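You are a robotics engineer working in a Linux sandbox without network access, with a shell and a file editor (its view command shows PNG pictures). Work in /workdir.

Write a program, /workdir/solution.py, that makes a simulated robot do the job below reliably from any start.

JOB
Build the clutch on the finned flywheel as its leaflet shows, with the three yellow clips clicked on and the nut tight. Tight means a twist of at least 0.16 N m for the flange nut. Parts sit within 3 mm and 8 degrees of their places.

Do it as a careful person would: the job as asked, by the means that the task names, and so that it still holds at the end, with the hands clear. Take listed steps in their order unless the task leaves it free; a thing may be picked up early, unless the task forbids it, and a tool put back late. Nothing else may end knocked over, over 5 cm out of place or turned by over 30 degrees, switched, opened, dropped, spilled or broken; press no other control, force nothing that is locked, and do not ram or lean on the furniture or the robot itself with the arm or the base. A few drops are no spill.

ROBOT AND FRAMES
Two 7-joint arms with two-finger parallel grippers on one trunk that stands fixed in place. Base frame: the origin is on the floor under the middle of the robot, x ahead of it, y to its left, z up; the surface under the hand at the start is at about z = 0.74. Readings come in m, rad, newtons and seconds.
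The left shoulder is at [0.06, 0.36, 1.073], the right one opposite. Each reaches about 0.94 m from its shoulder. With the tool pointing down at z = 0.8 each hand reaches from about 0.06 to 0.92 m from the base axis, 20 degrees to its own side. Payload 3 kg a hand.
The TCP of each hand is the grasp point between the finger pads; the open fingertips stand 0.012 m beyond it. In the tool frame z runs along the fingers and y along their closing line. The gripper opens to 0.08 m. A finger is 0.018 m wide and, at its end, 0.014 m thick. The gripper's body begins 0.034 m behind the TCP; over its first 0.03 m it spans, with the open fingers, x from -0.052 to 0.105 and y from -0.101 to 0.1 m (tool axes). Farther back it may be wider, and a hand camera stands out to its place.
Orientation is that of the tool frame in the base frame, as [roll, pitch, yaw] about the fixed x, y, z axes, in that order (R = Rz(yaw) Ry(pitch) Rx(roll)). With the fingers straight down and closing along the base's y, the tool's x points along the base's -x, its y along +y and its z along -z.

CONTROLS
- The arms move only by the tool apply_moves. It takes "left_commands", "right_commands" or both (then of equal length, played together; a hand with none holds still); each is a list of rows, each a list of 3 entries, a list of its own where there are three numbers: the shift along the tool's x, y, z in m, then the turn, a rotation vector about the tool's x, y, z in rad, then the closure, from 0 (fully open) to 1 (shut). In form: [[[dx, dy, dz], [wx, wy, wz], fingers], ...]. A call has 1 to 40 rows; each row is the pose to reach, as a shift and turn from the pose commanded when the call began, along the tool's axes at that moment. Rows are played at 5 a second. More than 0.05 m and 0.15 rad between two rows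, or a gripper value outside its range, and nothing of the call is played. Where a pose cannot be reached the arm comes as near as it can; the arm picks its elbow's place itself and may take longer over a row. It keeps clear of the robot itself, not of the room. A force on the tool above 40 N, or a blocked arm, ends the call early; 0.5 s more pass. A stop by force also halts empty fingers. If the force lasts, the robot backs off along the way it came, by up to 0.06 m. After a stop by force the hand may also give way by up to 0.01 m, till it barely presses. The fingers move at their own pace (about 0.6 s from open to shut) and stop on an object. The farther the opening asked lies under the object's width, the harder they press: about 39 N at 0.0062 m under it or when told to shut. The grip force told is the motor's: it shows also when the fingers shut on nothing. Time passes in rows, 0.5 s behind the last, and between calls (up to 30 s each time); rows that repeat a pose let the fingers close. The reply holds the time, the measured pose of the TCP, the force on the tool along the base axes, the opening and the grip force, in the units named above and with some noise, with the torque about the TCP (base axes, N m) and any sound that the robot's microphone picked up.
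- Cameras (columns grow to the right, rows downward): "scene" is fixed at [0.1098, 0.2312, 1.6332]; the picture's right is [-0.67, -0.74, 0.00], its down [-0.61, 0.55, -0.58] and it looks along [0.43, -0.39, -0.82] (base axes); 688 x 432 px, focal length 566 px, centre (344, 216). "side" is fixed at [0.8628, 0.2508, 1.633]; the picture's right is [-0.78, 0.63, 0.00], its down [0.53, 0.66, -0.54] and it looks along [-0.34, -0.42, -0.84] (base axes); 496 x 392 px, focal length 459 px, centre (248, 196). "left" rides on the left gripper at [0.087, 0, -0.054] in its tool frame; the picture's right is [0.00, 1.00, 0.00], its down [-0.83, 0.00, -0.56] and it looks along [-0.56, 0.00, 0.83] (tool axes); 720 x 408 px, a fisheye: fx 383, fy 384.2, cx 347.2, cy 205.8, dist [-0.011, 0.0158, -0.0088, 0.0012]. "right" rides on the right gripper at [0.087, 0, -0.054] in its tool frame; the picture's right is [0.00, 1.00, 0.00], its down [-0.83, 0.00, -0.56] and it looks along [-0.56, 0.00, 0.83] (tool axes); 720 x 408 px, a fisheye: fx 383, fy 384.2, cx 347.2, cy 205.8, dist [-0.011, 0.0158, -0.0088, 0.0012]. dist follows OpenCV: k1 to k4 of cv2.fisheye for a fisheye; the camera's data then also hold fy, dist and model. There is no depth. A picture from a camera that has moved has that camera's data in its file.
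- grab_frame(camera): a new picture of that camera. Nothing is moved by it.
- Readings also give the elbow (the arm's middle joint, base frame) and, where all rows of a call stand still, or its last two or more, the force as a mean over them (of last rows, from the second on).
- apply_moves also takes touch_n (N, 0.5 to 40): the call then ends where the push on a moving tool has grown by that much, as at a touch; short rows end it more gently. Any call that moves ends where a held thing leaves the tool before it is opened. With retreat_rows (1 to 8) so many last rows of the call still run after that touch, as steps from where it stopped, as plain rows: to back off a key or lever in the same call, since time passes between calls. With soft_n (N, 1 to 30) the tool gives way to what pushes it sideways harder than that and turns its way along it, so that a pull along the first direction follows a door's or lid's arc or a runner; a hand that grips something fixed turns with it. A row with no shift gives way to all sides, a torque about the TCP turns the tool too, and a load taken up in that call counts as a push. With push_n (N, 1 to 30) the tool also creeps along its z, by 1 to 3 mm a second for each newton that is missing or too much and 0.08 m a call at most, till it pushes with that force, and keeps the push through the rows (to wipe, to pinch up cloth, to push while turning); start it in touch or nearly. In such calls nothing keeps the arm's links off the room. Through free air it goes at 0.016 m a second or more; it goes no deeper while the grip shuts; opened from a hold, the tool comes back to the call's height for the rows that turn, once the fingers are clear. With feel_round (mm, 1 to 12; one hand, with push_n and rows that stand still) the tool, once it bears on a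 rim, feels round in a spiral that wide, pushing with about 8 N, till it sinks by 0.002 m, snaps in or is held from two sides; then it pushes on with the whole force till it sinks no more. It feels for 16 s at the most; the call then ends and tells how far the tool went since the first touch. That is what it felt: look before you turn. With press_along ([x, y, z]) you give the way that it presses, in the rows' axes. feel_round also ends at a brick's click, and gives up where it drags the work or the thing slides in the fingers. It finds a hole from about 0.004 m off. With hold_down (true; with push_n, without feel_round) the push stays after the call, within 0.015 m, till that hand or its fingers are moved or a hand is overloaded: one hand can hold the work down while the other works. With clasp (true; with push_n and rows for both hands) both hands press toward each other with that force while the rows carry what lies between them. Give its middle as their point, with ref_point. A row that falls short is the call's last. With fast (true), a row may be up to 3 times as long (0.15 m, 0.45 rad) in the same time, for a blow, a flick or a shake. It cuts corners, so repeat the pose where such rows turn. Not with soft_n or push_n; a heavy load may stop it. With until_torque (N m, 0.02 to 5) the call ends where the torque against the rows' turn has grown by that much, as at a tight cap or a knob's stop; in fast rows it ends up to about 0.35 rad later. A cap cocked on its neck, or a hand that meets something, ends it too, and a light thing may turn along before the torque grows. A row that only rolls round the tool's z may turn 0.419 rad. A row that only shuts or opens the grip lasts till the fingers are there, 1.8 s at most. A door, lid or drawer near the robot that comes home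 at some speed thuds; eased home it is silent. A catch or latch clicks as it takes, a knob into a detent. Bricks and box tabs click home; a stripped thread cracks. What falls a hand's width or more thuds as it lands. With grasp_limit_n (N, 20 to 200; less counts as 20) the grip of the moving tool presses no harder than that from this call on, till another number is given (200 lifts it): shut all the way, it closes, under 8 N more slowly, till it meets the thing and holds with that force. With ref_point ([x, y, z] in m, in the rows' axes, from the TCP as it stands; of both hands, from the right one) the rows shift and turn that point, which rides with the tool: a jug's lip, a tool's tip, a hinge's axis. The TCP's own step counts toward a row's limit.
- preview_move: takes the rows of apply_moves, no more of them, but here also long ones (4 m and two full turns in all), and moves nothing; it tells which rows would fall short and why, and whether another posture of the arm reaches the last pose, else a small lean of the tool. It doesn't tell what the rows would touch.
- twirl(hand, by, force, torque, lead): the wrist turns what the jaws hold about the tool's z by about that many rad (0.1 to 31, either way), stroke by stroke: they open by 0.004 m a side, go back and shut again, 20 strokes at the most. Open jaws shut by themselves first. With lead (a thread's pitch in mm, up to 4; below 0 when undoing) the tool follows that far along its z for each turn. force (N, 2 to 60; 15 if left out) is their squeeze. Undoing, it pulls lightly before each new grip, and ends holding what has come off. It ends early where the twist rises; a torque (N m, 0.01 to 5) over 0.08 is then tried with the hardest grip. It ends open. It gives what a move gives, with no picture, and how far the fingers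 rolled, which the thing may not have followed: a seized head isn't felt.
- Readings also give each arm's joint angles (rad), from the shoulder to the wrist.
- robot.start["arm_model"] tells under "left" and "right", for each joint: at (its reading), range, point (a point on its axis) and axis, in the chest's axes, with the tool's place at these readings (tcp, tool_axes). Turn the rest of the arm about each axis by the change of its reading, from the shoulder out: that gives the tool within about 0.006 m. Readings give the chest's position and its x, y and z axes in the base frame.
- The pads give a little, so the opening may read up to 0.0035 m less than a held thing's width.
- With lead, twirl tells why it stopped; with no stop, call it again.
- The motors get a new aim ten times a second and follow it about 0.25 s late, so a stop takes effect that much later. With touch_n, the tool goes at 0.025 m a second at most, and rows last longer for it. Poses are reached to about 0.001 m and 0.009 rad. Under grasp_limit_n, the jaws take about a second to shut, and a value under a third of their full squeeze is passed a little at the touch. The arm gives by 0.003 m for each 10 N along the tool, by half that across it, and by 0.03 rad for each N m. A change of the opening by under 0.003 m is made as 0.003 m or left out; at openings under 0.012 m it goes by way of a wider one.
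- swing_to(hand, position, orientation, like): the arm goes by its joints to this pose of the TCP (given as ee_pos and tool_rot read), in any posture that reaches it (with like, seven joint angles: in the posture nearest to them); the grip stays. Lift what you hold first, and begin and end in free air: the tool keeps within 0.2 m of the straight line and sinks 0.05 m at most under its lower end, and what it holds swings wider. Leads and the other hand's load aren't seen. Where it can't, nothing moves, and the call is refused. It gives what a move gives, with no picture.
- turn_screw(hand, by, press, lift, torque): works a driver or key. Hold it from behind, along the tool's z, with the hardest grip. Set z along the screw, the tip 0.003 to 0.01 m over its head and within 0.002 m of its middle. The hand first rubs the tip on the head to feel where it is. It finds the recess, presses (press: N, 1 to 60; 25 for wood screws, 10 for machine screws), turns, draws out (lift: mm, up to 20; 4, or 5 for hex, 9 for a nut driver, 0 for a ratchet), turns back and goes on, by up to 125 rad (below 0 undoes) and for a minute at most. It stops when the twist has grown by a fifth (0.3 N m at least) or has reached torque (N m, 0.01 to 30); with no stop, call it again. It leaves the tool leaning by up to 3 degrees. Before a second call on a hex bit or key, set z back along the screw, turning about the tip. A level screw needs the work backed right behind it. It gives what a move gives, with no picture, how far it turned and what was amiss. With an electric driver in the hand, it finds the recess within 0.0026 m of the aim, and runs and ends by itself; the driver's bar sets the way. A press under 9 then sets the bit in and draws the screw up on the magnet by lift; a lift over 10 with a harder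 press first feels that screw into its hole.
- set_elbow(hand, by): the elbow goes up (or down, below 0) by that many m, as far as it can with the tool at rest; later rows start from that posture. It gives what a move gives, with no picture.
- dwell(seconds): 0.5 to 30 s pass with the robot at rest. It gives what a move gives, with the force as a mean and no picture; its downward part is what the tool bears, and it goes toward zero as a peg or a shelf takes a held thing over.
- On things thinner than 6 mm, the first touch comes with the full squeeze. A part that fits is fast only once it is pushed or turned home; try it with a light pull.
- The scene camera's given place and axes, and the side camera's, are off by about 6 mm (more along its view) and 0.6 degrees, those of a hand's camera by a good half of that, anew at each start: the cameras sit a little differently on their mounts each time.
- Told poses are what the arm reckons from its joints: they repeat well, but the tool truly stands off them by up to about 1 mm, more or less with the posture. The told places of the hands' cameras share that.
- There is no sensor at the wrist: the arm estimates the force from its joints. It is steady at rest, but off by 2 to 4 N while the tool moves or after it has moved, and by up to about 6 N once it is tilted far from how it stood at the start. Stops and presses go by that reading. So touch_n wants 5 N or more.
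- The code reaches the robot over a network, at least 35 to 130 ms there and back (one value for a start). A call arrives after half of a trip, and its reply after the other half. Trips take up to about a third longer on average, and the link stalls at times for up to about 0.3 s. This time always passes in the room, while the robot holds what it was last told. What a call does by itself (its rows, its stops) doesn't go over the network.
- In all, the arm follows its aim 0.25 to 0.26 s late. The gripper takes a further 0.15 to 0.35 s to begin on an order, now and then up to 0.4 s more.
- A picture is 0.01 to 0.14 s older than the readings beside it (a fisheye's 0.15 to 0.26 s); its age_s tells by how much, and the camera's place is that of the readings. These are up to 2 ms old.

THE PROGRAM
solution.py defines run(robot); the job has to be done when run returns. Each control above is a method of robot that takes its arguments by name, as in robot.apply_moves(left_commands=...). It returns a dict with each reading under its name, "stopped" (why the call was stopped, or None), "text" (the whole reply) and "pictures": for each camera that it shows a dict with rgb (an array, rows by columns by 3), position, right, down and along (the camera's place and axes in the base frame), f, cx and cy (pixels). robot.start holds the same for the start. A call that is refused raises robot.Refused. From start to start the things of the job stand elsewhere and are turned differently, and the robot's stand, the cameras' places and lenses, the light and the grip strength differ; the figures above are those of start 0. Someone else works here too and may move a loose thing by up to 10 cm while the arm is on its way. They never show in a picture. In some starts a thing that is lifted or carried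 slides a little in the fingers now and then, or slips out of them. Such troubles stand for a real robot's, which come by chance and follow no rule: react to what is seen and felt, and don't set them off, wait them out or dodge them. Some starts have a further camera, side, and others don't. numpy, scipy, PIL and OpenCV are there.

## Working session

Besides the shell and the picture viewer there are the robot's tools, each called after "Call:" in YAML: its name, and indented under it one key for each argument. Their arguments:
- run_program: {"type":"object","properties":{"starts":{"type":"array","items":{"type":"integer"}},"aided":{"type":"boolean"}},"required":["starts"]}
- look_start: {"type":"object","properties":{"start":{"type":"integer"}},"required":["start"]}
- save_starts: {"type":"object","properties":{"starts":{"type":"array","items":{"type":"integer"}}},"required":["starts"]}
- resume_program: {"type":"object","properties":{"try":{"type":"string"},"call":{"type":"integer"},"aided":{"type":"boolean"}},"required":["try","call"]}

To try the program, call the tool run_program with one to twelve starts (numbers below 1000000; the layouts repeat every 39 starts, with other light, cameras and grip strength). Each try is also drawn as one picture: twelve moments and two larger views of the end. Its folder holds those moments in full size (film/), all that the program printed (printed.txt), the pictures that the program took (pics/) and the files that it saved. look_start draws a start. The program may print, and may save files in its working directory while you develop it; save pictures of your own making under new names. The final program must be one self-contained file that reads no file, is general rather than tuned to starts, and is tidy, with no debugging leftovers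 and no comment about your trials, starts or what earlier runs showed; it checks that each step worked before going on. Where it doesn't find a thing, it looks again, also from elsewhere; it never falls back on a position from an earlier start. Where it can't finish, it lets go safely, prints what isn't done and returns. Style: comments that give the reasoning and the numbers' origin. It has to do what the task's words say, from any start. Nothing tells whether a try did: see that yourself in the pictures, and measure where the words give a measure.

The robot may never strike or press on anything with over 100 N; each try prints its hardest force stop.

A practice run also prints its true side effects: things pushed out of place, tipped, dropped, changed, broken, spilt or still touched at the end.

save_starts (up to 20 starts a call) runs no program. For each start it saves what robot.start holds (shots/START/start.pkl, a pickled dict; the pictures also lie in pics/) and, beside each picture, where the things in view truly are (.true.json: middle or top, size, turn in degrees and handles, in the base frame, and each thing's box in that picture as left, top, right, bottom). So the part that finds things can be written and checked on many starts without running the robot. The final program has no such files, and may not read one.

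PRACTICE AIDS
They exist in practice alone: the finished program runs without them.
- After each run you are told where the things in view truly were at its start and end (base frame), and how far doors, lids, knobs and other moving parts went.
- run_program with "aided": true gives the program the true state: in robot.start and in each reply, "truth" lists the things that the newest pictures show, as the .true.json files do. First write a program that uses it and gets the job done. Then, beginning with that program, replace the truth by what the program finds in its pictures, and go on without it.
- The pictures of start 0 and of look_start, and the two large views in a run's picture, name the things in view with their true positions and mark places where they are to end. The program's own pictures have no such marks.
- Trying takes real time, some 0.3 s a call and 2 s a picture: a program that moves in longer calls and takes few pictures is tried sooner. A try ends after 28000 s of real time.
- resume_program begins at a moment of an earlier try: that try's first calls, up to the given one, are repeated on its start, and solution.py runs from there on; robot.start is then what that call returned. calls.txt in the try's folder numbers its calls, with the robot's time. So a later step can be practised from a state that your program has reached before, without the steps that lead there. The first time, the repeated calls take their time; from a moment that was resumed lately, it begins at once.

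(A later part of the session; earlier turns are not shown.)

```bash
cd /workdir && ls && wc -l src/*.py && cat dev/build.sh && grep -n "def holds" -A60 src/60_plan.py
```

```text
__pycache__
dev
pics
runs
shots
solution.py
src
start0
tmp
   109 src/10_base.py
   222 src/20_shapes.py
   317 src/30_vision.py
   246 src/40_hand.py
   344 src/50_bench.py
   330 src/60_plan.py
   918 src/70_job.py
  2486 total
#!/bin/bash
# build.sh extra.py ... : core + extras -> solution.py
cd /workdir; cat src/[1-8]*.py "$@" > solution.py; python3 -m py_compile solution.py
99:def holds(bench, part):
100-    """The heights keep the gripper's body, 46 mm above the fingertips, off the stud once a part is seated."""
101-    if part is bench.flywheel:
102-        # It is held by its shaft, or by the stud once the bush covers that.
103-        if bench.count_seated(BUSH):
104-            return [Hold((0, 0, 63), ALL_ROUND, 24, 8)]
105-        return [Hold((0, 0, 44), ALL_ROUND, 26, 11.8)]
106-    if bench.racked(part):
107-        return rack_holds(bench, part)
108-    if part.fallen:
109-        return fallen_holds(bench, part)
110-    return {
111-        SHIM: [Hold((0, 0, 0), ALL_ROUND, 24, 16.8, feel=True)],
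112-        # Just to fetch it, a shoe may also be held across its curve, best in the middle.
113-        SHOE: [Hold(SHOE_GRIP, SHOE_TURN + np.array([0, np.pi]), 60, 51.5)]
114-        + [Hold(26.4 * heading(a) + 4 * UP, closing_along(heading(a)), 34, 21.8, final=False, cost=3 * abs(a - 0.8))
115-           for a in (0.4, 0.6, 0.8, 1.0, 1.2)],
116-        # As a clip snaps on, the hand lunges; the pads then slide on it and take the blow before they reach the shoe.
117-        CLIP: [Hold((0, 0, 3.5), ALL_ROUND, 24, 13.7)],
118-        BUSH: [Hold((0, 0, 18), ALL_ROUND, 36, 21.5)],
119-        # The drum would swivel between the pads when pushed; fingertips on its web keep it level.
120-        DRUM: [Hold((0, 0, DRUM_WEB), ALL_ROUND, 44, 34, feel=True)],
121-        NUT: [Hold((0, 0, 5), np.pi / 2 + np.arange(6) * TURN / 6, 34, 19),
122-              Hold((0, 0, 5), ALL_ROUND, 34, 20.5, final=False, cost=1.5)],      # off its flats
123-    }[part.shape]
124-
125-
126-def effort(hand, obstacles, pos, yaw, lean, opening):
127-    """How ill a pose suits the hand; without end if it is out of reach or leaves under 3 mm of room.
128-
129-    Hardly any room counts 3, as do the steepest leans and the longest reach. The wrist's turn only breaks ties.
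130-    """
131-    stretch = hand.stretch(pos, yaw, lean)
132-    if stretch > REACH + 0.017 * bool(lean):        # a leaning hand only fetches, for which it needs no fine feel
133-        return np.inf
134-    if lean and hand.stretch(back_to(HOVER, pos, yaw, lean), yaw, lean) > REACH:
135-        return np.inf
136-    room = hand.room(obstacles, tool_pose(pos, yaw, lean), opening)
137-    if room < 3 * MM:
138-        return np.inf
139-    return (3 * (1 - room / 0.03) ** 2 + 4 * abs(lean) + 15 * max(lean - 0.3, 0)
140-            + 3 * (max(stretch - 0.67, 0) / 0.04) ** 2 + 0.1 * abs(yaw - bearing(pos - hand.shoulder)))
141-
142-
143-class Grip:
144-    """A hold as one hand takes it.
145-
146-    aside is how far from the middle of the pads the part is taken. With a sweep of 1 or -1 the jaws go
147-    down wide open, with one finger beside the part; as they close, that finger pushes it to their middle.
148-    """
149-
150-    def __init__(self, hand, hold, turn, lean, aside=0.0, sweep=0):
151-        self.hand, self.hold, self.turn, self.lean, self.aside, self.sweep = hand, hold, turn, lean, aside, sweep
152-        self.opening = WIDE if sweep else hold.opening
153-        self.last_lean = np.clip(lean + hold.rights, LEANS[0], LEANS[-1])      # the lean at which it is put down
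154-
155-    def stance(self, part):
156-        """Position, yaw and lean of the tool."""
157-        tips = Pose.flat(part.pose.pos, part.yaw)(self.hold.point)
158-        yaw = self.hand.wound(part.yaw + self.turn, tips)
159-        # A leaning finger takes the part 4 mm from its low corner, which stays at the hold's height.
```

```bash
cd /workdir && cat src/10_base.py src/60_plan.py
```

```text
"""Builds the clutch on the finned flywheel, in its leaflet's order: shims, shoes, clips, bush, drum, nut.

The pins leave the parts about half a millimetre of play, and the cameras' told places are several millimetres
off. So all seeing is done with the hand cameras, which are first calibrated on the finger pads and the flywheel,
and parts are measured by fitting their known edges to the pictures.

A survey from above finds the kit and maps whatever else stands about. One hand then builds; parts that it cannot
take upright are first brought nearer, or rolled upright, by either hand. Each part is measured on the table, in
the fingers and over its pin, and is looked for on its seat before the next is taken. A step that fails raises
Trouble: the hands let go, the table is surveyed anew, and the job goes on from what is seated.
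"""
from itertools import product

import cv2
import numpy as np
from scipy import fft, ndimage, spatial
from scipy.spatial.transform import Rotation

MM = 0.001
TURN = 2 * np.pi
UP = np.array([0.0, 0.0, 1.0])


class Trouble(Exception):
    """A step did not work out; the text says what was seen or felt."""


class Slid(Trouble):
    """A part is still in the fingers, but not as it was taken."""


# ---------------------------------------------------------------------------
# Frames
# ---------------------------------------------------------------------------

def spin(vector):
    """The matrix of a rotation vector."""
    return Rotation.from_rotvec(vector).as_matrix()


def heading(angle):
    """The level unit vector at this angle from the x axis; bearing is its inverse."""
    return np.array([np.cos(angle), np.sin(angle), 0.0])


def bearing(vector):
    return np.arctan2(vector[1], vector[0])


def wrap(angle, period=TURN):
    return (angle + period / 2) % period - period / 2


def apart(a, b):
    """Distance between two points as seen from above."""
    return np.hypot(a[0] - b[0], a[1] - b[1])


class Pose:
    """A frame's place and axes. Called on points, it takes them from that frame into the outer one."""

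    def __init__(self, pos=(0, 0, 0), axes=np.eye(3)):
        self.pos = np.array(pos, float)
        self.axes = axes

    @classmethod
    def flat(cls, pos, yaw=0.0):
        return cls(pos, spin(yaw * UP))

    def __call__(self, points):
        return np.asarray(points, float) @ self.axes.T + self.pos

    def __matmul__(self, other):
        return Pose(self(other.pos), self.axes @ other.axes)

    def inverse(self):
        return Pose(-self.pos @ self.axes, self.axes.T)

    def nudged(self, step):
        """Shifted by step[:3] and turned about its own origin by step[3:]."""
        return Pose(self.pos + step[:3], spin(step[3:]) @ self.axes)

    @property
    def yaw(self):
        return bearing(self.axes[:, 0])

    @property
    def tilt(self):
        return np.arccos(np.clip(self.axes[2, 2], -1, 1))


def tool_axes(yaw, lean=0.0):
    """Fingers down. At yaw 0 the camera is on the robot's side and looks ahead.

    A lean turns the tool about its closing line; above 0 it lowers the camera.
    """
    return spin(yaw * UP) @ spin([0, -lean, 0]) @ np.diag([-1.0, 1.0, -1.0])


def tool_pose(pos, yaw, lean=0.0):
    """The tool's pose at a stance, which is its position, yaw and lean."""
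    return Pose(pos, tool_axes(yaw, lean))


def back_to(height, pos, yaw, lean):
    """The point at this height on the tool's axis."""
    axis = tool_axes(yaw, lean)[:, 2]
    return pos + axis * (height - pos[2]) / axis[2]



# ---------------------------------------------------------------------------
# Choosing grips and places
# ---------------------------------------------------------------------------

ALL_ROUND = np.arange(24) * TURN / 24
# Leaning gains reach, or room at a wall. With the fingertips 2 mm over the table, the gripper's
# body stays 5 mm clear of it at the one end of this range, and the camera at the other.
LEANS = (-0.8, -0.7, -0.6, -0.45, -0.3, -0.15, 0.0, 0.15, 0.3, 0.4)

# A shoe is held end to end, from its pivot boss to the far corner of its lining:
# only there do the fingers fit in between its neighbours on the flywheel.
SHOE_GRIP = (20.6, 17.05, 5.5)

# The places on the flywheel, in the leaflet's order. A clip that has clicked covers the top 5.8 mm of its pivot.
# The leaflet's view from above shows the drum's holes 30 degrees from the pivots. The nut bears on the bush.
SEATS = {
    SHIM: [Pose(np.append(p, DISC_TOP) * MM) for p in PIVOTS],
    SHOE: [Pose.flat((DISC_TOP + SHIM_THICK) * MM * UP, a) for a in THIRDS],
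    CLIP: [Pose(np.append(p, 33.8) * MM) for p in PIVOTS],
    BUSH: [Pose(COLLAR_TOP * MM * UP)],
    DRUM: [Pose.flat(DRUM_SEAT * MM * UP, TURN / 12)],
    NUT: [Pose((COLLAR_TOP + BUSH_TOP) * MM * UP)],
}


class Hold:
    """A way to hold a part, in its own frame and in mm.

    point    where the middle between the fingertips goes
    turns    the tool's yaws that it allows
    opening  of the jaws on their way down
    width    of the part between them
    feel     the fingertips first touch what the part lies on
    final    the part can go onto the flywheel when held so
    cost     what counts against it, on the scale of effort
    rights   the change of the tool's lean that would bring a fallen part upright
    """

    def __init__(self, point, turns, opening, width, feel=False, final=True, cost=0, rights=0.0):
        self.point, self.opening, self.width = np.array(point) * MM, opening * MM, width * MM
        self.turns, self.feel, self.final, self.cost, self.rights = turns, feel, final, cost, rights


def closing_along(way):
    """The two yaws of the tool at which the jaws close along this direction."""
    return bearing(way) + np.array([0.5, -0.5]) * np.pi


def fallen_holds(bench, part):
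    """The jaws close along a level line across the part, so that a change of lean rolls it toward upright."""
    shape, axis = part.shape, part.pose.axes[:, 2]
    # Where each part is taken, and its width there.
    centre, width = {SHIM: ((0, 0, 0.8), 16.8), SHOE: (SHOE_GRIP, 51.5), CLIP: ((0, 0, 4.3), 13.7),
                     BUSH: ((0, 0, 10), 27.7), DRUM: ((0, 0, 34), 34), NUT: ((0, 0, 4), 26.9)}[shape]
    # The fingertips go 7 mm lower, so that it lies well between the pads, but stay off the table.
    point = part.pose.axes @ centre
    point[2] = max(point[2] - 7, (bench.level - part.pose.pos[2]) / MM + 1.5)
    if shape is SHOE:
        yaws = closing_along(part.pose.axes @ heading(SHOE_TURN + np.pi / 2))
    else:
        yaws = ALL_ROUND if part.pose.tilt > 2.9 else bearing(axis) + np.array([0, np.pi])
    # A part on its head is always rolled away from the camera. The last quarter of the way it falls by itself.
    return [Hold(point, [yaw], width + 10, width, final=False,
                 rights=0.72 * (wrap(np.arctan2(axis @ heading(yaw), axis[2]) + 0.25) - 0.25)) for yaw in yaws]


def rough_holds(bench, part):
    """Any way in which the jaws get round a part to below its middle, just to move it to where there is more room."""
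    rims, ways = (part.rims() - part.pose.pos) @ spin(part.yaw * UP) / MM, []
    centre, floor = rims.mean(axis=0), (bench.level - part.pose.pos[2]) / MM + 1.5
    for turn, aside, depth in product(ALL_ROUND[:12], (0, -5.5, 5.5, -8, 8), (5, 1)):
        along, across, _ = ((rims - centre) @ spin(turn * UP)).T
        low, high = np.sort(across[abs(along - aside) < 12])[[0, -1]]       # a finger's width and 3 mm to each side
        point = centre + spin(turn * UP) @ (aside, (low + high) / 2, -depth)
        # The narrower the part is between the jaws, the less it turns as they close.
        if point[2] > floor - 1 and high - low + 8 < WIDE / MM:
            ways.append(Hold(point, [turn, turn + np.pi], high - low + 8, high - low, final=False,
                             cost=0.4 * (high - low + abs(aside) - depth)))
    return ways


def rack_holds(bench, shim):
    """A shim that leans on a rib cannot go straight onto its pin; it is first laid flat on the table.

    The rack is 26 mm wide, so fingertips that are to stand on it open to only 20 mm.
    """
    ends, off, flat = bench.rack.yaw + np.array([0, np.pi]), bench.off_rib(shim.middle), shim.pose.tilt < 0.1
    if flat and abs(off) < 7:
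        # Where it overhangs its rib on both sides, the fingertips can go below it and close along the rack.
        return ([Hold((0, 0, -2), ends + np.pi / 2, 24, 16.8)] * bool(abs(off) < 2)
                + [Hold((0, 0, 0), ends, 20, 16.8, feel=True, cost=2)])
    # Between the ribs the jaws close across the rack, 1.5 mm clear of the nearest rib.
    shift = np.sign(off) * max(15.5 - abs(off), 0) * heading(bench.rack.yaw)
    return [Hold(shift, ends, 20, 16.8, feel=True) if flat else Hold(shift - 2 * UP, ends, 22, 16.8, final=False)]


def holds(bench, part):
    """The heights keep the gripper's body, 46 mm above the fingertips, off the stud once a part is seated."""
    if part is bench.flywheel:
        # It is held by its shaft, or by the stud once the bush covers that.
        if bench.count_seated(BUSH):
            return [Hold((0, 0, 63), ALL_ROUND, 24, 8)]
        return [Hold((0, 0, 44), ALL_ROUND, 26, 11.8)]
    if bench.racked(part):
        return rack_holds(bench, part)
    if part.fallen:
        return fallen_holds(bench, part)
    return {
        SHIM: [Hold((0, 0, 0), ALL_ROUND, 24, 16.8, feel=True)],
        # Just to fetch it, a shoe may also be held across its curve, best in the middle.
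        SHOE: [Hold(SHOE_GRIP, SHOE_TURN + np.array([0, np.pi]), 60, 51.5)]
        + [Hold(26.4 * heading(a) + 4 * UP, closing_along(heading(a)), 34, 21.8, final=False, cost=3 * abs(a - 0.8))
           for a in (0.4, 0.6, 0.8, 1.0, 1.2)],
        # As a clip snaps on, the hand lunges; the pads then slide on it and take the blow before they reach the shoe.
        CLIP: [Hold((0, 0, 3.5), ALL_ROUND, 24, 13.7)],
        BUSH: [Hold((0, 0, 18), ALL_ROUND, 36, 21.5)],
        # The drum would swivel between the pads when pushed; fingertips on its web keep it level.
        DRUM: [Hold((0, 0, DRUM_WEB), ALL_ROUND, 44, 34, feel=True)],
        NUT: [Hold((0, 0, 5), np.pi / 2 + np.arange(6) * TURN / 6, 34, 19),
              Hold((0, 0, 5), ALL_ROUND, 34, 20.5, final=False, cost=1.5)],      # off its flats
    }[part.shape]


def effort(hand, obstacles, pos, yaw, lean, opening):
    """How ill a pose suits the hand; without end if it is out of reach or leaves under 3 mm of room.

    Hardly any room counts 3, as do the steepest leans and the longest reach. The wrist's turn only breaks ties.
    """
    stretch = hand.stretch(pos, yaw, lean)
    if stretch > REACH + 0.017 * bool(lean):        # a leaning hand only fetches, for which it needs no fine feel
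        return np.inf
    if lean and hand.stretch(back_to(HOVER, pos, yaw, lean), yaw, lean) > REACH:
        return np.inf
    room = hand.room(obstacles, tool_pose(pos, yaw, lean), opening)
    if room < 3 * MM:
        return np.inf
    return (3 * (1 - room / 0.03) ** 2 + 4 * abs(lean) + 15 * max(lean - 0.3, 0)
            + 3 * (max(stretch - 0.67, 0) / 0.04) ** 2 + 0.1 * abs(yaw - bearing(pos - hand.shoulder)))


class Grip:
    """A hold as one hand takes it.

    aside is how far from the middle of the pads the part is taken. With a sweep of 1 or -1 the jaws go
    down wide open, with one finger beside the part; as they close, that finger pushes it to their middle.
    """

    def __init__(self, hand, hold, turn, lean, aside=0.0, sweep=0):
        self.hand, self.hold, self.turn, self.lean, self.aside, self.sweep = hand, hold, turn, lean, aside, sweep
        self.opening = WIDE if sweep else hold.opening
        self.last_lean = np.clip(lean + hold.rights, LEANS[0], LEANS[-1])      # the lean at which it is put down

    def stance(self, part):
        """Position, yaw and lean of the tool."""
        tips = Pose.flat(part.pose.pos, part.yaw)(self.hold.point)
        yaw = self.hand.wound(part.yaw + self.turn, tips)
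        # A leaning finger takes the part 4 mm from its low corner, which stays at the hold's height.
        # A part that is to be rolled is taken nearer the middle, as the other corner will be the low one.
        inset = (8 if self.hold.rights else 4) * MM
        pad = ((9 * MM - inset) * np.sign(self.lean) + self.aside, self.sweep * (WIDE - self.hold.opening) / 2, TIP)
        return tips + inset * abs(np.sin(self.lean)) * UP - tool_axes(yaw, self.lean) @ pad, yaw, self.lean


def grips(bench, part, hands, leans=(0.0,), sweeps=(0,), rough=False, without=None):
    """All grips that are possible where the part lies, as (effort, grip), best first. The first hand is preferred."""
    racked = bench.racked(part) and not rough       # those holds allow for the rack by themselves
    obstacles = bench.obstacles(part, without, bench.rack if racked else None)
    if part.shape is DRUM:      # it may have the stud in its bore, where the fingers do not meet that
        obstacles = obstacles[np.linalg.norm(part.pose.inverse()(obstacles)[:, :2], axis=1) > 0.015]
    # A part that is narrower than a finger and touches something else can only be taken by the pads' edge.
    asides = (0, 5.5 * MM, -5.5 * MM) if part.shape in (SHIM, CLIP) and not (racked or rough) else (0,)

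    def rate(grip):
        pos, yaw, lean = grip.stance(part)
        # A grip like one that has failed is tried again only if the others are much worse.
        failed = sum(hand is grip.hand and apart(pos, p) < 0.02 and abs(yaw - y) < 0.6 for hand, p, y in bench.mishaps)
        cost = grip.hold.cost + 2 * failed + 2.5 * bool(grip.aside) + 0.3 * hands.index(grip.hand)
        if grip.hold.rights:        # above all it should roll the part as far as is wanted
            cost += 25 * abs(lean + grip.hold.rights - grip.last_lean) + 5 * abs(grip.last_lean)
        return cost + effort(grip.hand, obstacles, pos, yaw, lean, grip.opening), grip

    tries = [Grip(hand, hold, turn, lean, aside, sweep) for hold in (rough_holds if rough else holds)(bench, part)
             for hand, turn, lean, aside, sweep in product(hands, hold.turns, leans, asides, sweeps)
             if not (lean and aside)]
    return sorted((pair for pair in map(rate, tries) if pair[0] < np.inf), key=lambda pair: pair[0])


def fetching_grip(bench, part, hands, without=None):
    """The best grip, upright or leaning, with which to move a part; None if there is none."""
    # Sweeping keeps the gripper's broad body some 25 mm farther off a wall. A rough hold is the last resort.
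    may_sweep = part.shape in (SHOE, CLIP, BUSH, NUT) and not part.fallen
    for leans, sweeps, rough in ([(LEANS, (0,), False)] + [(LEANS, (1, -1), False)] * may_sweep
                                 + [(LEANS[::2], (0,), True)]):
        for _, grip in grips(bench, part, hands, leans, sweeps, rough, without):
            if grip.hand.can_descend(*grip.stance(part)):
                return grip


def viewpoints(bench, hand, place):
    """Up to three stances from which the hand's camera sees a place, each from another side.

    Each lean has its own distance, which keeps the place near the middle of the picture. Only at a wall does the
    hand stand aside of it. Just for a look, it keeps 12 mm of room.
    """
    def camera(stance):
        return tool_pose(*stance)(hand.mount.pos)

    rated, stances = [], []
    for yaw, (back, lean), aside in product(ALL_ROUND, ((0, 0.0), (-0.03, -0.3), (0.07, 0.3)), (0, 0.1, -0.1)):
        pos = Pose.flat(place, yaw)((-back, aside, 0.11))
        stance = (pos, hand.wound(yaw, pos), lean)
        if hand.room(bench.fixtures, tool_pose(*stance), WIDE) > 0.012:
            rated.append((effort(hand, bench.fixtures, *stance, WIDE) + 4 * bool(aside), stance))
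    for cost, stance in sorted(rated, key=lambda pair: pair[0]):
        # 95 mm is as far as a turn of the upright hand by 1.15 rad takes its camera.
        another_side = all(apart(camera(stance), camera(other)) > 0.095 for other in stances)
        if cost < np.inf and len(stances) < 3 and another_side and hand.can_descend(*stance):
            stances.append(stance)
    return sorted(stances, key=lambda stance: stance[1])


def in_the_way(bench, part, hands):
    """The neighbour that keeps the hands from a part, if there is one."""
    if not fetching_grip(bench, part, hands):
        for other in sorted([bench.flywheel] + bench.loose, key=lambda p: apart(p.middle, part.middle))[1:4]:
            if fetching_grip(bench, part, hands, other):
                return other


def seat_yaw(bench, shape, seat, grip):
    """The best yaw of the tool over a seat, as (effort, yaw)."""
    hand, target = grip.hand, bench.flywheel.pose @ seat
    ahead = bearing(target.pos - hand.shoulder)
    if shape is SHOE:
        # With the camera outside the ring of pins, the shaft hides nothing.
        tries = [(0.3 * (grip.turn == SHOE_TURN), target.yaw + grip.turn)]
    elif shape in (SHIM, CLIP):
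        inward = bearing(bench.flywheel.middle - target.pos)
        tries = [(abs(off), inward + off) for off in (0, 0.3, -0.3, 0.6, -0.6)]
    elif shape is DRUM:
        tries = [(0, ahead + wrap(target.yaw + grip.turn - ahead, DRUM.period))]
    elif shape is NUT:
        tries = [(0, hand.mid_yaw(target.pos) + STROKE / 2)]        # wound back for its first stroke
    else:
        tries = [(0, ahead)]
    tries = [(cost, hand.wound(yaw, target.pos)) for cost, yaw in tries]
    return min((cost if hand.stretch(target.pos + 0.045 * UP, yaw) < np.inf else np.inf, yaw) for cost, yaw in tries)


def free_seats(bench, shape):
    taken = [seat(shape.middle) for other, seat in bench.seated if other is shape]
    return [seat for seat in SEATS[shape] if all(apart(seat(shape.middle), place) > 0.01 for place in taken)]


def straight_on(bench, part, hand):
    """The best (grip, seat) with which this hand takes the part right onto the flywheel, or None."""
    def rate(grip, seat):
        """A long turn on the way counts against it, as that can only be made high up."""
        cost, yaw = seat_yaw(bench, part.shape, seat, grip)
        return cost + 0.25 * abs(yaw - grip.stance(part)[1])

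    plans = [(cost + rate(grip, seat), grip, seat) for cost, grip in grips(bench, part, [hand])
             if grip.hold.final for seat in free_seats(bench, part.shape)]
    best = min(plans, key=lambda plan: plan[0], default=[np.inf])
    return best[1:] if best[0] < np.inf else None


def low_way(bench, hand, pos, yaw, lean):
    """Stances that take the hand's load to above pos, 10 mm over what is in the way; None if there is no room.

    The way leads round the flywheel. A part that slips then falls a short way, and beside the work.
    """
    load, shape = hand.load, hand.load.part.shape
    track = np.linspace(hand.pos, pos, 400) * (1, 1, 0)
    if load.part is not bench.flywheel:
        off = track - bench.flywheel.middle * (1, 1, 0)
        radii = np.linalg.norm(off, axis=1)
        track += off * np.maximum(min(radii[0], radii[-1], beside_flywheel(shape)) / radii - 1, 0)[:, None]
    lengths = np.append(0, np.cumsum(np.linalg.norm(np.diff(track, axis=0), axis=1)))
    shares = hand.shares(lengths[-1], yaw, lean, 0.02)
    points = np.array([np.interp(shares * lengths[-1], lengths, column) for column in track.T]).T
    stances = list(zip(points, hand.yaw + shares * (yaw - hand.yaw), hand.lean + shares * (lean - hand.lean)))
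    obstacles = bench.obstacles(load.part)
    # The hand keeps 8 mm of room, or what it has at the ends of the way. Above 0.2 m a swing does as well.
    enough = min([8 * MM] + [hand.room(bench.fixtures, tool, hand.opening) - MM
                             for tool in (hand.pose, tool_pose(pos, yaw, lean))])
    for point, *attitude in stances:
        axes = tool_axes(*attitude)
        centre = point + axes @ load.held(shape.middle)
        below = np.linalg.norm((obstacles - centre)[:, :2], axis=1) < shape.radius + 0.015
        point[2] = obstacles[below, 2].max(initial=bench.level) + 0.01 + load.hang(attitude[1])
        while hand.room(obstacles, Pose(point, axes), hand.opening) < enough and point[2] < bench.level + 0.2:
            point[2] += 5 * MM
        if point[2] >= bench.level + 0.2 or hand.stretch(point, *attitude) > REACH + 5 * MM or enough < 2 * MM:
            return None
    # Each row also clears what its neighbours have to. There is no dip on the way, and no climb of over 15 mm a row.
    heights = ndimage.maximum_filter1d(points[:, 2], 3)
    heights = np.minimum(np.maximum.accumulate(heights), np.maximum.accumulate(heights[::-1])[::-1])
    heights[[0, -1]] = np.maximum(heights[[0, -1]], (hand.pos[2], pos[2]))
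    rows = np.arange(len(heights))
    points[:, 2] = (heights - 0.015 * abs(rows - rows[:, None])).max(axis=1)
    # In the posture that this leaves it in, the arm has to get down to pos and up again.
    poses = [tool_pose(*stance) for stance in stances] + descent(pos, yaw, lean)[::-1]
    return stances if hand.can_follow(hand.joints, poses) else None


def beside_flywheel(shape):
    """The distance from the flywheel's middle at which a part would fall 10 mm clear of it."""
    return DISC.radius + shape.radius + 0.01


def can_work(bench, hand, place):
    """Whether the hand can stand upright over any pin, turned any way, with the flywheel at this place."""
    pos = place + 0.042 * UP        # the TCP is lowest when it seats a shoe
    return (hand.stretch(pos, hand.mid_yaw(pos)) < REACH - 0.035
            and all(hand.room(bench.fixtures, tool_pose(pos - RING * MM * heading(yaw), yaw), WIDE) > 8 * MM
                    for yaw in ALL_ROUND[::2]))


def free_places(bench, part, near):
    """Places on the bare table for this part, those with room all round and near the given point first."""
    others = bench.obstacles(part)
    room = spatial.KDTree(others[:, :2]).query(bench.bare[:, :2])[0] - part.shape.radius
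    # Room for the open fingers, or for the camera beside a fallen part that may have to be rolled once more.
    # The flywheel is held from above.
    ample = 0.025 if part is bench.flywheel else 0.13 if part.fallen else 0.045
    cost = np.linalg.norm((bench.bare - near)[:, :2], axis=1) + 8 * np.maximum(ample - room, 0)
    return [np.append(bench.bare[i, :2], bench.level) for i in np.argsort(cost) if room[i] > 0.012]
```

```bash
cd /workdir && sed -n 1,480p src/70_job.py
```

```text
# ---------------------------------------------------------------------------
# Handling
# ---------------------------------------------------------------------------

ON_EDGE = Pose((0, 0, TIP - 5 * MM), spin((np.pi / 2, 0, 0)))       # a shim that the jaws hold by its faces


class Load:
    """A part in the fingers. held is its pose in the tool frame as last seen, as_taken the same when it was gripped."""

    def __init__(self, part, grip, held):
        self.part, self.grip, self.held, self.width = part, grip, held, grip.hand.opening
        self.as_taken = held
        self.yaw = None         # the tool's yaw over its seat, once that is chosen

    def hang(self, lean):
        """How far the part, the fingertips, or (with 3 mm to spare) the gripper's body reach below the TCP."""
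        gripper = np.array([(-9, 0, 12), (9, 0, 12), (-55, 0, -32)]) * MM
        points = np.vstack([Part(self.part.shape, self.held).rims(), gripper])
        return -(points @ tool_axes(0.0, lean)[2]).min()

    def tcp_for(self, place, yaw, lean=0.0, point=(0, 0, 0)):
        """Where the TCP has to be for this point of the part to be at that place."""
        return place - tool_axes(yaw, lean) @ self.held(point)


class Handler:
    """Looks for parts, takes them, carries them and puts them down."""

    def __init__(self, robot):
        self.hands = [Hand(robot, side) for side in ("left", "right")]
        self.bench = Bench()
        self.attempt = None         # the grip that is being tried, as in Bench.mishaps
        self.last_held = self.hands[0].pos      # where a hand last had a part: a fallen one is sought there first
        self.sought_in_vain = []    # and at these places last

    def free_height(self, hand):
        """The TCP's height at which the fingers and their load pass 16 mm over the stud, or a nut on its tip."""
        top = STUD_TOP + NUT_TOP * self.bench.count_seated(DRUM)
        return self.bench.level + (top + 16) * MM + (hand.load.hang(hand.lean) if hand.load else TIP)

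    def go(self, hand, pos, yaw=None, lean=None, **options):
        """A straight move that has to arrive."""
        # After a push the hand stands off the pose that it was sent to, which a second move takes out.
        if hand.move(pos, yaw, lean, **options) and np.linalg.norm(hand.pos - pos) > 3 * MM:
            hand.move(pos, **options)
        self.check(hand, pos)

    def check(self, hand, pos):
        """Poses are reached to about 1 mm, and 20 N would push the hand 6 mm off."""
        self.check_load(hand)
        if hand.stopped or np.linalg.norm(hand.pos - pos) > 6 * MM:
            raise Trouble(f"the {hand.side} hand did not get where it was sent")

    def check_load(self, hand):
        """Jaws that have closed by more than their pads can give have lost their load."""
        if hand.load:
            self.last_held = hand.pos
        if hand.load and hand.opening < hand.load.width - 3.5 * MM:
            load, hand.load = hand.load, None
            self.check_flat(load.part, load.grip)
            raise Trouble(f"the {load.part.shape.name} has left the fingers")

    def check_flat(self, part, grip):
        """A shim may flip up between the jaws, which then stay open by its thickness."""
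        if part.shape is SHIM and abs(grip.hand.opening / MM - SHIM_THICK) < 0.8:
            grip.hand.load = Load(part, grip, ON_EDGE)
            raise Slid("the shim is on edge between the fingers")

    def rise(self, hand, height=None):
        height = height or self.free_height(hand)
        if hand.pos[2] < height - 3 * MM:
            self.go(hand, back_to(height, hand.pos, hand.yaw, hand.lean))

    def route(self, hand, end):
        """Stances that lead to this one, and whether they leave enough room; None for them if all ways meet something.

        Where turning on the way would be tight, the hand turns upright on the spot: at either end
        of the way, at a hub in front of its shoulder and well off the wall, or high above where it is.
        """
        hub = np.append(hand.shoulder[:2] + (0.45, -0.2 * hand.out), max(hand.pos[2], end[0][2]))
        routes = [[end]] + [[(at, np.clip(yaw, *hand.yaw_range(at)), 0.0) for yaw in (hand.yaw, end[1])] + [end]
                            for at in (hand.pos, end[0], hub, hand.pos + 0.12 * UP)]

        def rooms(tool):
            """To the sides, and to what lies on the table, which the free height clears by some 20 mm."""
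            return hand.room(self.bench.fixtures, tool, hand.opening), tool.pos[2] - self.free_height(hand) + 0.02

        # No route has more room than its ends.
        ends, tight = np.minimum(rooms(hand.pose), rooms(tool_pose(*end))) - 2 * MM, []
        for route in routes:
            if all(hand.stretch(*stance) <= REACH for stance in route[:-1]):
                postures = [hand.joints] + [hand.posture(*stance) for stance in route]
                least = np.min([rooms(hand.chain(joints)[0]) for leg in zip(postures, postures[1:])
                                for joints in np.linspace(*leg, 2 + int(abs(leg[1] - leg[0]).max() / 0.1))], axis=0)
                if min(least) >= min(0.015, *ends):
                    return route, True
                if least[0] >= min(MM, ends[0]):
                    tight.append((min(least), route))
        return max(tight, key=lambda pair: pair[0], default=(0, None))[1], False

    def travel(self, hand, pos, yaw, lean=0.0):
        """Go up, across and, if pos is lower than the free height, stop above it."""
        end = (back_to(max(self.free_height(hand), pos[2]), pos, yaw, lean), yaw, lean)
        self.rise(hand)
        # A swing that untwists the arm sags by up to 40 mm, so it may have to begin higher.
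        for height in self.free_height(hand) + np.array([0, 0.04, 0.08]):
            way_up = [Pose(at, hand.pose.axes) for at in np.linspace(hand.pos, np.append(hand.pos[:2], height), 4)]
            if hand.pos[2] < height - 0.01 and hand.can_follow(hand.joints, way_up):
                self.go(hand, way_up[-1].pos)
            route, roomy = self.route(hand, end)
            if roomy:
                break
        if not route:
            raise Trouble(f"the {hand.side} hand finds no free way")
        for stance in route:
            if np.linalg.norm(stance[0] - hand.pos) > 2 * MM or hand.turn_to(*stance[1:]) > 0.03:
                hand.swing(*stance)
                self.check(hand, stance[0])

    def carry(self, hand, pos, yaw, lean=0.0):
        """Take the load to above pos on the low way. False, with no move made, if there is none."""
        way = low_way(self.bench, hand, pos, yaw, lean)
        if way:
            if way[0][0][2] > hand.pos[2] + 2 * MM:
                self.go(hand, way[0][0], pace=0.012)
            hand.follow(way[1:])
            self.check(hand, way[-1][0])
        return bool(way)

    def park(self, hand):
        pos = PARKED * (1, hand.out, 1)
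        if np.linalg.norm(hand.pos - pos) > 0.02:
            self.travel(hand, pos, 0.0)

    def use(self, hand):
        """Only one hand is over the table at a time."""
        for other in self.hands:
            if other is not hand:
                self.park(other)

    def survey(self, again=False):
        """Picture the whole table from 0.25 m up, in three rows, and find everything anew.

        The rows cover what the hands can reach, with each place in several pictures. To look again,
        rows are added in between and farther out, as far as the last survey showed room for them.
        """
        bench, views = self.bench, []
        for hand, rows, extra in zip(self.hands, ((0.17,), (-0.35, -0.09)), ((0.04, 0.3), (-0.44, -0.22))):
            self.use(hand)
            hand.set_jaws(WIDE)
            mine, xs = [], [0.37, 0.51, 0.64, 0.77]
            for y in sorted(rows + extra * again):
                for x in xs:
                    pos = np.array([x + 0.05 * (y in extra), y, bench.level + 0.25])
                    if y in rows or (hand.stretch(pos, 0.0) < REACH
                                     and hand.room(bench.fixtures, tool_pose(pos, 0.0), WIDE) > 0.015):
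                        self.travel(hand, pos, 0.0)
                        mine.append(hand.look())
                xs.reverse()
            if hand.wood is None:       # most of what these pictures show is the table
                find_pads(hand, mine[0])
                hand.wood = np.median(np.vstack([view.chroma[view.clear > 0] for view in mine]), axis=0) @ (1, 1j)
            views += mine
        bench.take_in(views)

    def look_at_shims(self):
        """Picture the shims closely from two sides, which tells how each lies. The rack is found by them."""
        bench = self.bench
        shims = sorted((part for part in bench.loose if part.shape is SHIM), key=lambda part: part.middle[1])
        while shims:
            centre = np.append(shims[len(shims) // 2].middle[:2], bench.level)
            # The right hand has just ended the survey, so it is preferred.
            hand = min(self.hands, key=lambda h: apart(h.shoulder, centre) - 0.1 * (h.side == "right"))
            self.use(hand)
            yaw, views = bearing(centre - hand.shoulder), []
            for aside in (0.035, -0.035):
                self.travel(hand, centre + 0.13 * UP + aside * heading(yaw + np.pi / 2), yaw)
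                views.append(hand.look())
            bench.rack = bench.rack or find_rack(views, centre)
            # These pictures take in a whole rack from its middle.
            for shim in [shim for shim in shims if apart(shim.middle, centre) < 0.075]:
                shims.remove(shim)
                shim.pose = bench.find_rest(views, shim)

    def locate(self, view, part, least=0.5):
        """Measure an upright part that should be within 15 mm of where it was seen last. False if it is not there."""
        shape, starts = part.shape, [part.pose]
        for _, pose in search(view, shape, part.middle, 0.015, max(0.4 * MM, shape.radius / 70), 2):
            if shape.period:
                starts.append(Pose.flat(pose.pos, part.yaw + wrap(pose.yaw - part.yaw, shape.period)))
            else:
                starts.append(Pose(pose.pos, part.pose.axes))
        if part is self.bench.flywheel:
            starts += [turn_to_match([view], shape, start) for start in starts]
        pose = likeliest([view], shape, [fit([view], shape, start, on_table(shape)) for start in starts])
        if part is self.bench.flywheel:
            pose = fit([view], shape, self.bench.choose_third([view], pose), on_table(shape))
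        if not believed(view, shape, pose, least):
            return False
        part.pose = stand_clip([view], pose.pos) if shape is CLIP else pose
        return True

    def locate_by_drum(self, view):
        """The drum hides much of the flywheel, and is then the better mark. Returns it, or None if it is not seen."""
        flywheel, seat = self.bench.flywheel, dict(self.bench.seated).get(DRUM, SEATS[DRUM][0])
        drum = Part(DRUM, flywheel.pose @ seat)
        if self.bench.count_seated(BUSH) and self.locate(view, drum):
            turn = (drum.yaw - seat.yaw) if self.bench.count_seated(DRUM) else flywheel.yaw
            flywheel.pose = Pose.flat(np.append(drum.middle[:2], flywheel.middle[2]), turn)
            return drum

    def locate_flywheel(self, view):
        """Measure it anew, wherever within 15 mm it stands and however it is turned."""
        self.locate_by_drum(view)
        if not self.locate(view, self.bench.flywheel):
            raise Trouble("the flywheel is not where it was")

    def study(self, place, shapes, but=None):
        """Picture a place from three sides. Returns a part of one of these shapes that lies there, or None."""
        bench, place = self.bench, np.append(place[:2], self.bench.level)
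        hand = max(self.hands, key=lambda h: len(viewpoints(bench, h, place)) - apart(h.shoulder, place))
        stances = viewpoints(bench, hand, place)
        if len(stances) < 2:
            return None
        self.use(hand)
        hand.set_jaws(WIDE)
        views, others = [], [other for other in bench.parts() if other not in (but, bench.rack)]
        for stance in stances:
            self.travel(hand, *stance)
            views.append(hand.look())
            for other in others:
                other.hide_in(views[-1])
        spots = bench.odd_spots(views, place, 0.07, MM, others)[:2]
        spots += [place] * all(apart(place, spot) > 4 * MM for spot in spots)
        spots += [spot + RIB_TOP * MM * UP for spot in spots if bench.over_rack(spot)]
        if but is bench.flywheel:       # a drum may stick anywhere on the bush, or hang on the stud
            spots = [place + height * MM * UP for height in np.arange(DRUM_SEAT, SHAFT_TOP, 8)]
        part, merit = max((find_any_way(views, shape, spot) for shape in shapes for spot in spots),
                          key=lambda found: found[1])
        return part if merit and bench.on_top(part.middle) else None

    def find_again(self, part):
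        """A part that is not seen upright where it was may have fallen over there."""
        found = self.study(part.middle, [part.shape], part)
        if not found:
            self.bench.ghosts.append((part.shape, part.middle))
            raise Trouble(f"the {part.shape.name} is not where it was")
        part.pose, axis = found.pose, found.pose.axes[:, 2]
        # The ends of a lying clip look alike. If it was put down lying, it still points the same way.
        if part.shape is CLIP and abs(axis[2]) < 0.5 and axis @ part.axis < 0:
            part.pose = part.pose @ CLIP_FLIPPED

    def find_fallen(self):
        """Study up to six places where something unknown lies, for as long as a part is missing."""
        def rank(spot):
            return sum(apart(spot, other) < 0.025 for other in self.sought_in_vain), apart(spot, self.last_held)

        bench, studied = self.bench, []
        if bench.missing(DRUM) and bench.count_seated(BUSH):
            flywheel, drum = bench.flywheel, self.study(bench.flywheel.middle, [DRUM], bench.flywheel)
            # If its bore has taken the bush, it only needs a push. On the bush's edge it tilts by 0.25 rad.
            if drum and drum.pose.tilt < 0.15 and apart(drum.middle, flywheel.middle) < 0.012:
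                flywheel.pose = Pose.flat(np.append(drum.middle[:2], flywheel.middle[2]), flywheel.yaw)
                return bench.note(pending=(DRUM, SEATS[DRUM][0]))
            if drum:
                bench.note(pending=None)
                bench.add(drum)
        for spot in sorted(bench.spots, key=rank):
            shapes = list(filter(bench.missing, KIT))
            if shapes and len(studied) < 6 and all(apart(spot, other) > 0.025 for other in studied):
                studied.append(spot)
                self.sought_in_vain.append(spot)        # also if the look comes to grief
                if part := self.study(spot, shapes):
                    bench.add(part)
                    self.sought_in_vain.pop()

    def examine(self, part, grip):
        """Hover over a part as for this grip, and measure it and its neighbours."""
        bench = self.bench
        # One picture shows no height. That is in doubt at the rack, and where there is no grip or one has failed.
        doubtful = (part.fallen or bench.over_rack(part.rims()) or not grip
                    or any(apart(pos, part.middle) < 0.02 for _, pos, _ in bench.mishaps))
        if doubtful and part is not bench.flywheel and not bench.racked(part):
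            return self.find_again(part)
        if not grip:
            return
        self.use(grip.hand)
        self.attempt = (grip.hand, *grip.stance(part)[:2])
        self.travel(grip.hand, *grip.stance(part))
        view = grip.hand.look()
        for other in bench.loose:
            if other is not part and apart(other.middle, part.middle) < 0.09:
                pose = fit([view], other.shape, other.pose, on_table(other.shape), (10, 6, 3, 2))
                if match([view], other.shape, pose) > 0.7:
                    other.pose = pose
        if part is bench.flywheel:
            self.locate_flywheel(view)
        # An upright part shows 80 % of its edges or more, a shoe on its back still 60 %.
        elif not self.locate(view, part, 0.7):
            self.find_again(part)

    def take(self, part, grip):
        """Grip a part, see how it sits in the fingers, and lift it by 15 mm."""
        hand, shape, hold = grip.hand, part.shape, grip.hold
        self.use(hand)
        if MM < abs(hand.opening - grip.opening) < 4 * MM:      # the gripper may leave out so small a change
            hand.set_jaws(grip.opening + 8 * MM)
        hand.set_jaws(grip.opening)
        pos, yaw, lean = grip.stance(part)
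        self.attempt = (hand, pos, yaw)
        if apart(back_to(hand.pos[2], pos, yaw, lean), hand.pos) > 0.01 or hand.turn_to(yaw, lean) > 0.1:
            self.travel(hand, pos, yaw, lean)
        # The last picture is taken with the fingertips still 12 mm or more above the part.
        low = max(part.rims()[:, 2].max() + 0.012 + TIP, pos[2] + 0.03)
        self.go(hand, back_to(low, pos, yaw, lean), yaw, lean)
        view = hand.look()
        part.pose = fit([view], shape, part.pose, on_table(shape))
        if match([view], shape, part.pose) < 0.4:
            raise Trouble(f"the {shape.name} is not where it was")
        pos, yaw, lean = grip.stance(part)
        self.go(hand, back_to(low - 0.008, pos, yaw, lean), yaw, lean)
        hand.settle(back_to(low - 0.008, pos, yaw, lean))
        # A touch counts from 5 N, above the estimate's own error of 4 N; where none is expected, from 8 N.
        if hold.feel:
            self.go(hand, back_to(pos[2] + 3 * MM, pos, yaw, lean), pace=0.004, touch_n=8)
            self.touch_down(hand, part, pos)
        else:
            self.go(hand, pos, pace=0.004, touch_n=8)
        hand.set_jaws(0.0)
        self.check_flat(part, grip)
        # The pads give by up to 3.5 mm. A part that is only to be moved may also turn as they close.
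        if not (hold.width - 4 * MM if hold.final else hold.width / 2) < hand.opening < hold.width + 3 * MM:
            raise Trouble(f"the jaws closed to {hand.opening / MM:.1f} mm on the {shape.name}")
        held = hand.pose.inverse() @ part.pose
        held.pos[1] -= (hand.pose.inverse()(Pose.flat(part.pose.pos, part.yaw)(hold.point)))[1]   # the jaws centre it
        view = hand.look()
        held = view.tool.inverse() @ refit(view, shape, view.tool @ held, on_table(shape), heading(yaw))
        hand.load, self.attempt = Load(part, grip, held), None
        self.go(hand, back_to(hand.pos[2] + 0.015, hand.pos, hand.yaw, lean), pace=0.005)

    def touch_down(self, hand, part, pos):
        """Set the open fingertips on what the part lies on, which should be met with the TCP at pos."""
        if hand.move(pos - 4 * MM * UP, pace=0.0006, touch_n=5):
            raise Trouble("the fingertips did not touch down")
        if self.bench.racked(part):
            # A fingertip beyond the rack's edge would strike it as the jaws shut, so they slide to its middle first.
            rack = self.bench.rack.pose
            off = rack.inverse()(hand.pose((0, 0, TIP)))[1]
            if abs(off) > MM:
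                hand.move(hand.pos - off * rack.axes[:, 1], pace=0.001, touch_n=8)
        if part.shape is SHIM:
            # So thin a part is held fast only by fingertips that bear down firmly; 3 mm more make 5 to 8 N.
            hand.move(hand.pos - 3 * MM * UP)

    def measure_load(self, hand, view):
        """See whether the load still sits as it was taken.

        One camera cannot tell how far along its line of sight a part is; that was known only while the part lay
        on the table. So it is fitted across that line alone, and once it has slid it has to be taken anew.
        """
        load, shape = hand.load, hand.load.part.shape
        start = view.tool @ load.as_taken
        sight = start(shape.middle + shape.height / 2 * UP) - view.camera.pos
        across = np.cross(sight, view.tool.axes[:, 1]) / np.linalg.norm(sight)
        doubt = spread(0, 0, 0.02, 0.03 * bool(shape.period))
        doubt[:3, :2] = np.c_[across, 0.5 * view.tool.axes[:, 1]] * MM
        pose = refit(view, shape, start, doubt, across)
        load.held = view.tool.inverse() @ pose
        # A part that sits still is found within 0.3 mm, with 60 % of its edges or more.
        if (match([view], shape, pose) < 0.45 or pose.tilt > 0.12
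                or np.linalg.norm(pose(shape.middle) - start(shape.middle)) > 0.7 * MM):
            raise Slid(f"the {shape.name} has slid in the fingers")
        Part(shape, pose).hide_in(view)

    def put_down(self, hand, near, suits=lambda part: True):
        """Set the load on the bare table, at a place and turn that suit what is to follow."""
        load, lean = hand.load, hand.load.grip.last_lean
        part, shape = load.part, load.part.shape
        obstacles, hang = self.bench.obstacles(part), load.hang(lean)
        opening = max(load.grip.hold.opening, load.width + 6 * MM)
        for place in free_places(self.bench, part, near)[:1500:3]:      # neighbouring places are much alike
            tries = []
            for yaw in ALL_ROUND[::2]:
                yaw = hand.wound(yaw, place)
                pos = np.append(load.tcp_for(place, yaw, lean, shape.middle)[:2], place[2] + hang)
                tries.append((effort(hand, obstacles, pos, yaw, lean, opening), pos, yaw))
            for cost, pos, yaw in sorted(tries, key=lambda t: t[0])[:3]:
                turned = (tool_pose(pos, yaw, lean) @ load.held).yaw if shape.period else 0.0
                part.pose = Pose.flat(place, turned) @ Pose(-shape.middle)
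                if cost < np.inf and hand.can_descend(pos, yaw, lean) and suits(part):
                    return self.set_down(hand, pos, yaw, lean, opening)
        raise Trouble(f"there is no free place for the {shape.name}")

    def set_down(self, hand, pos, yaw, lean, opening):
        """Take the load to the stance in which it rests on the table, and let it go."""
        if not self.carry(hand, pos, yaw, lean):
            self.travel(hand, pos, yaw, lean)
            self.go(hand, back_to(pos[2] + 0.02, pos, yaw, lean), pace=0.015)
        hand.move(pos - 0.5 * MM * UP, pace=0.003, touch_n=6)
        self.check_load(hand)
        hand.load.part.axis = (hand.pose @ hand.load.held).axes[:, 2]
        if hand.load.held is ON_EDGE:       # it might stay standing, so one of the opened fingers pushes it over
            hand.set_jaws(opening)
            hand.move(hand.pose((0, opening / 2 + 6 * MM, 0)), pace=0.004, touch_n=8)
        self.release(hand, opening)

    def release(self, hand, opening):
        """Open the jaws and draw them back along the fingers."""
        hand.set_jaws(opening)
        hand.load = None
        self.rise(hand)


# ---------------------------------------------------------------------------
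# The job
# ---------------------------------------------------------------------------

OVER_GUIDES = 33 * MM           # at this height the fingertips are 2 mm clear of the flywheel's guide pins
STROKE = 4 * TURN / 6           # four flats of the nut, well within the last joint's range
LEAD = 1.25 * MM / TURN         # the M8 stud's thread, per rad
TIGHT = 0.16                    # N m, as asked
SLOPE = 0.85                    # the tilt at which a loose part slides, even at a friction of 1
PATIENCE = 20                   # setbacks after which the job is given up


class Job(Handler):
    """Puts the parts onto the flywheel. The worker is the hand that does so."""

    def __init__(self, robot):
        super().__init__(robot)
        self.worker, self.calibrated = None, []
        self.moves = 0              # how often a part was moved since the last one was seated
        self.tipped = []            # the yaws toward which the flywheel has been tipped

    def build(self):
        """The leaflet's order: shims, shoes, clips, bush, drum, nut."""
        setbacks, ready = 0, False
        for shape, seats in SEATS.items():
            while self.bench.count_seated(shape) < len(seats):
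                try:
                    if not ready:
                        self.prepare()
                        ready = True
                    if self.bench.pending:
                        self.make_sure(*self.bench.pending)
                    else:
                        self.mount(shape)
                except Trouble as trouble:
                    setbacks += 1
                    print(f"Setback {setbacks}: {trouble}.")
                    if setbacks >= PATIENCE:
                        raise
                    self.bench.mishaps += [self.attempt] * bool(self.attempt)
                    self.let_go()
                    ready, self.attempt = False, None

    def let_go(self):
        """Put down what is held and draw the hands back."""
        for hand in self.hands:
            for _ in range(2):
                try:
                    if hand.load:
                        self.bench.note(pending=None)
                        self.put_down(hand, self.staging())
                except Trouble as trouble:
                    print(f"While putting down: {trouble}.")
            if hand.load:       # then it is set on whatever is below it
                hand.move(np.append(hand.pos[:2], self.bench.level + TIP), pace=0.005, touch_n=6)
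                hand.load = None
            if hand.closure == 1:
                hand.set_jaws(hand.opening + 8 * MM)
            for lean in (hand.lean, 0.0):       # along the fingers, or failing that straight up
                if hand.pos[2] < self.free_height(hand) - 3 * MM:
                    hand.move(back_to(self.free_height(hand), hand.pos, hand.yaw, lean), pace=0.015)

    def staging(self):
        """A point between the flywheel and the robot's middle, near which parts are put down."""
```

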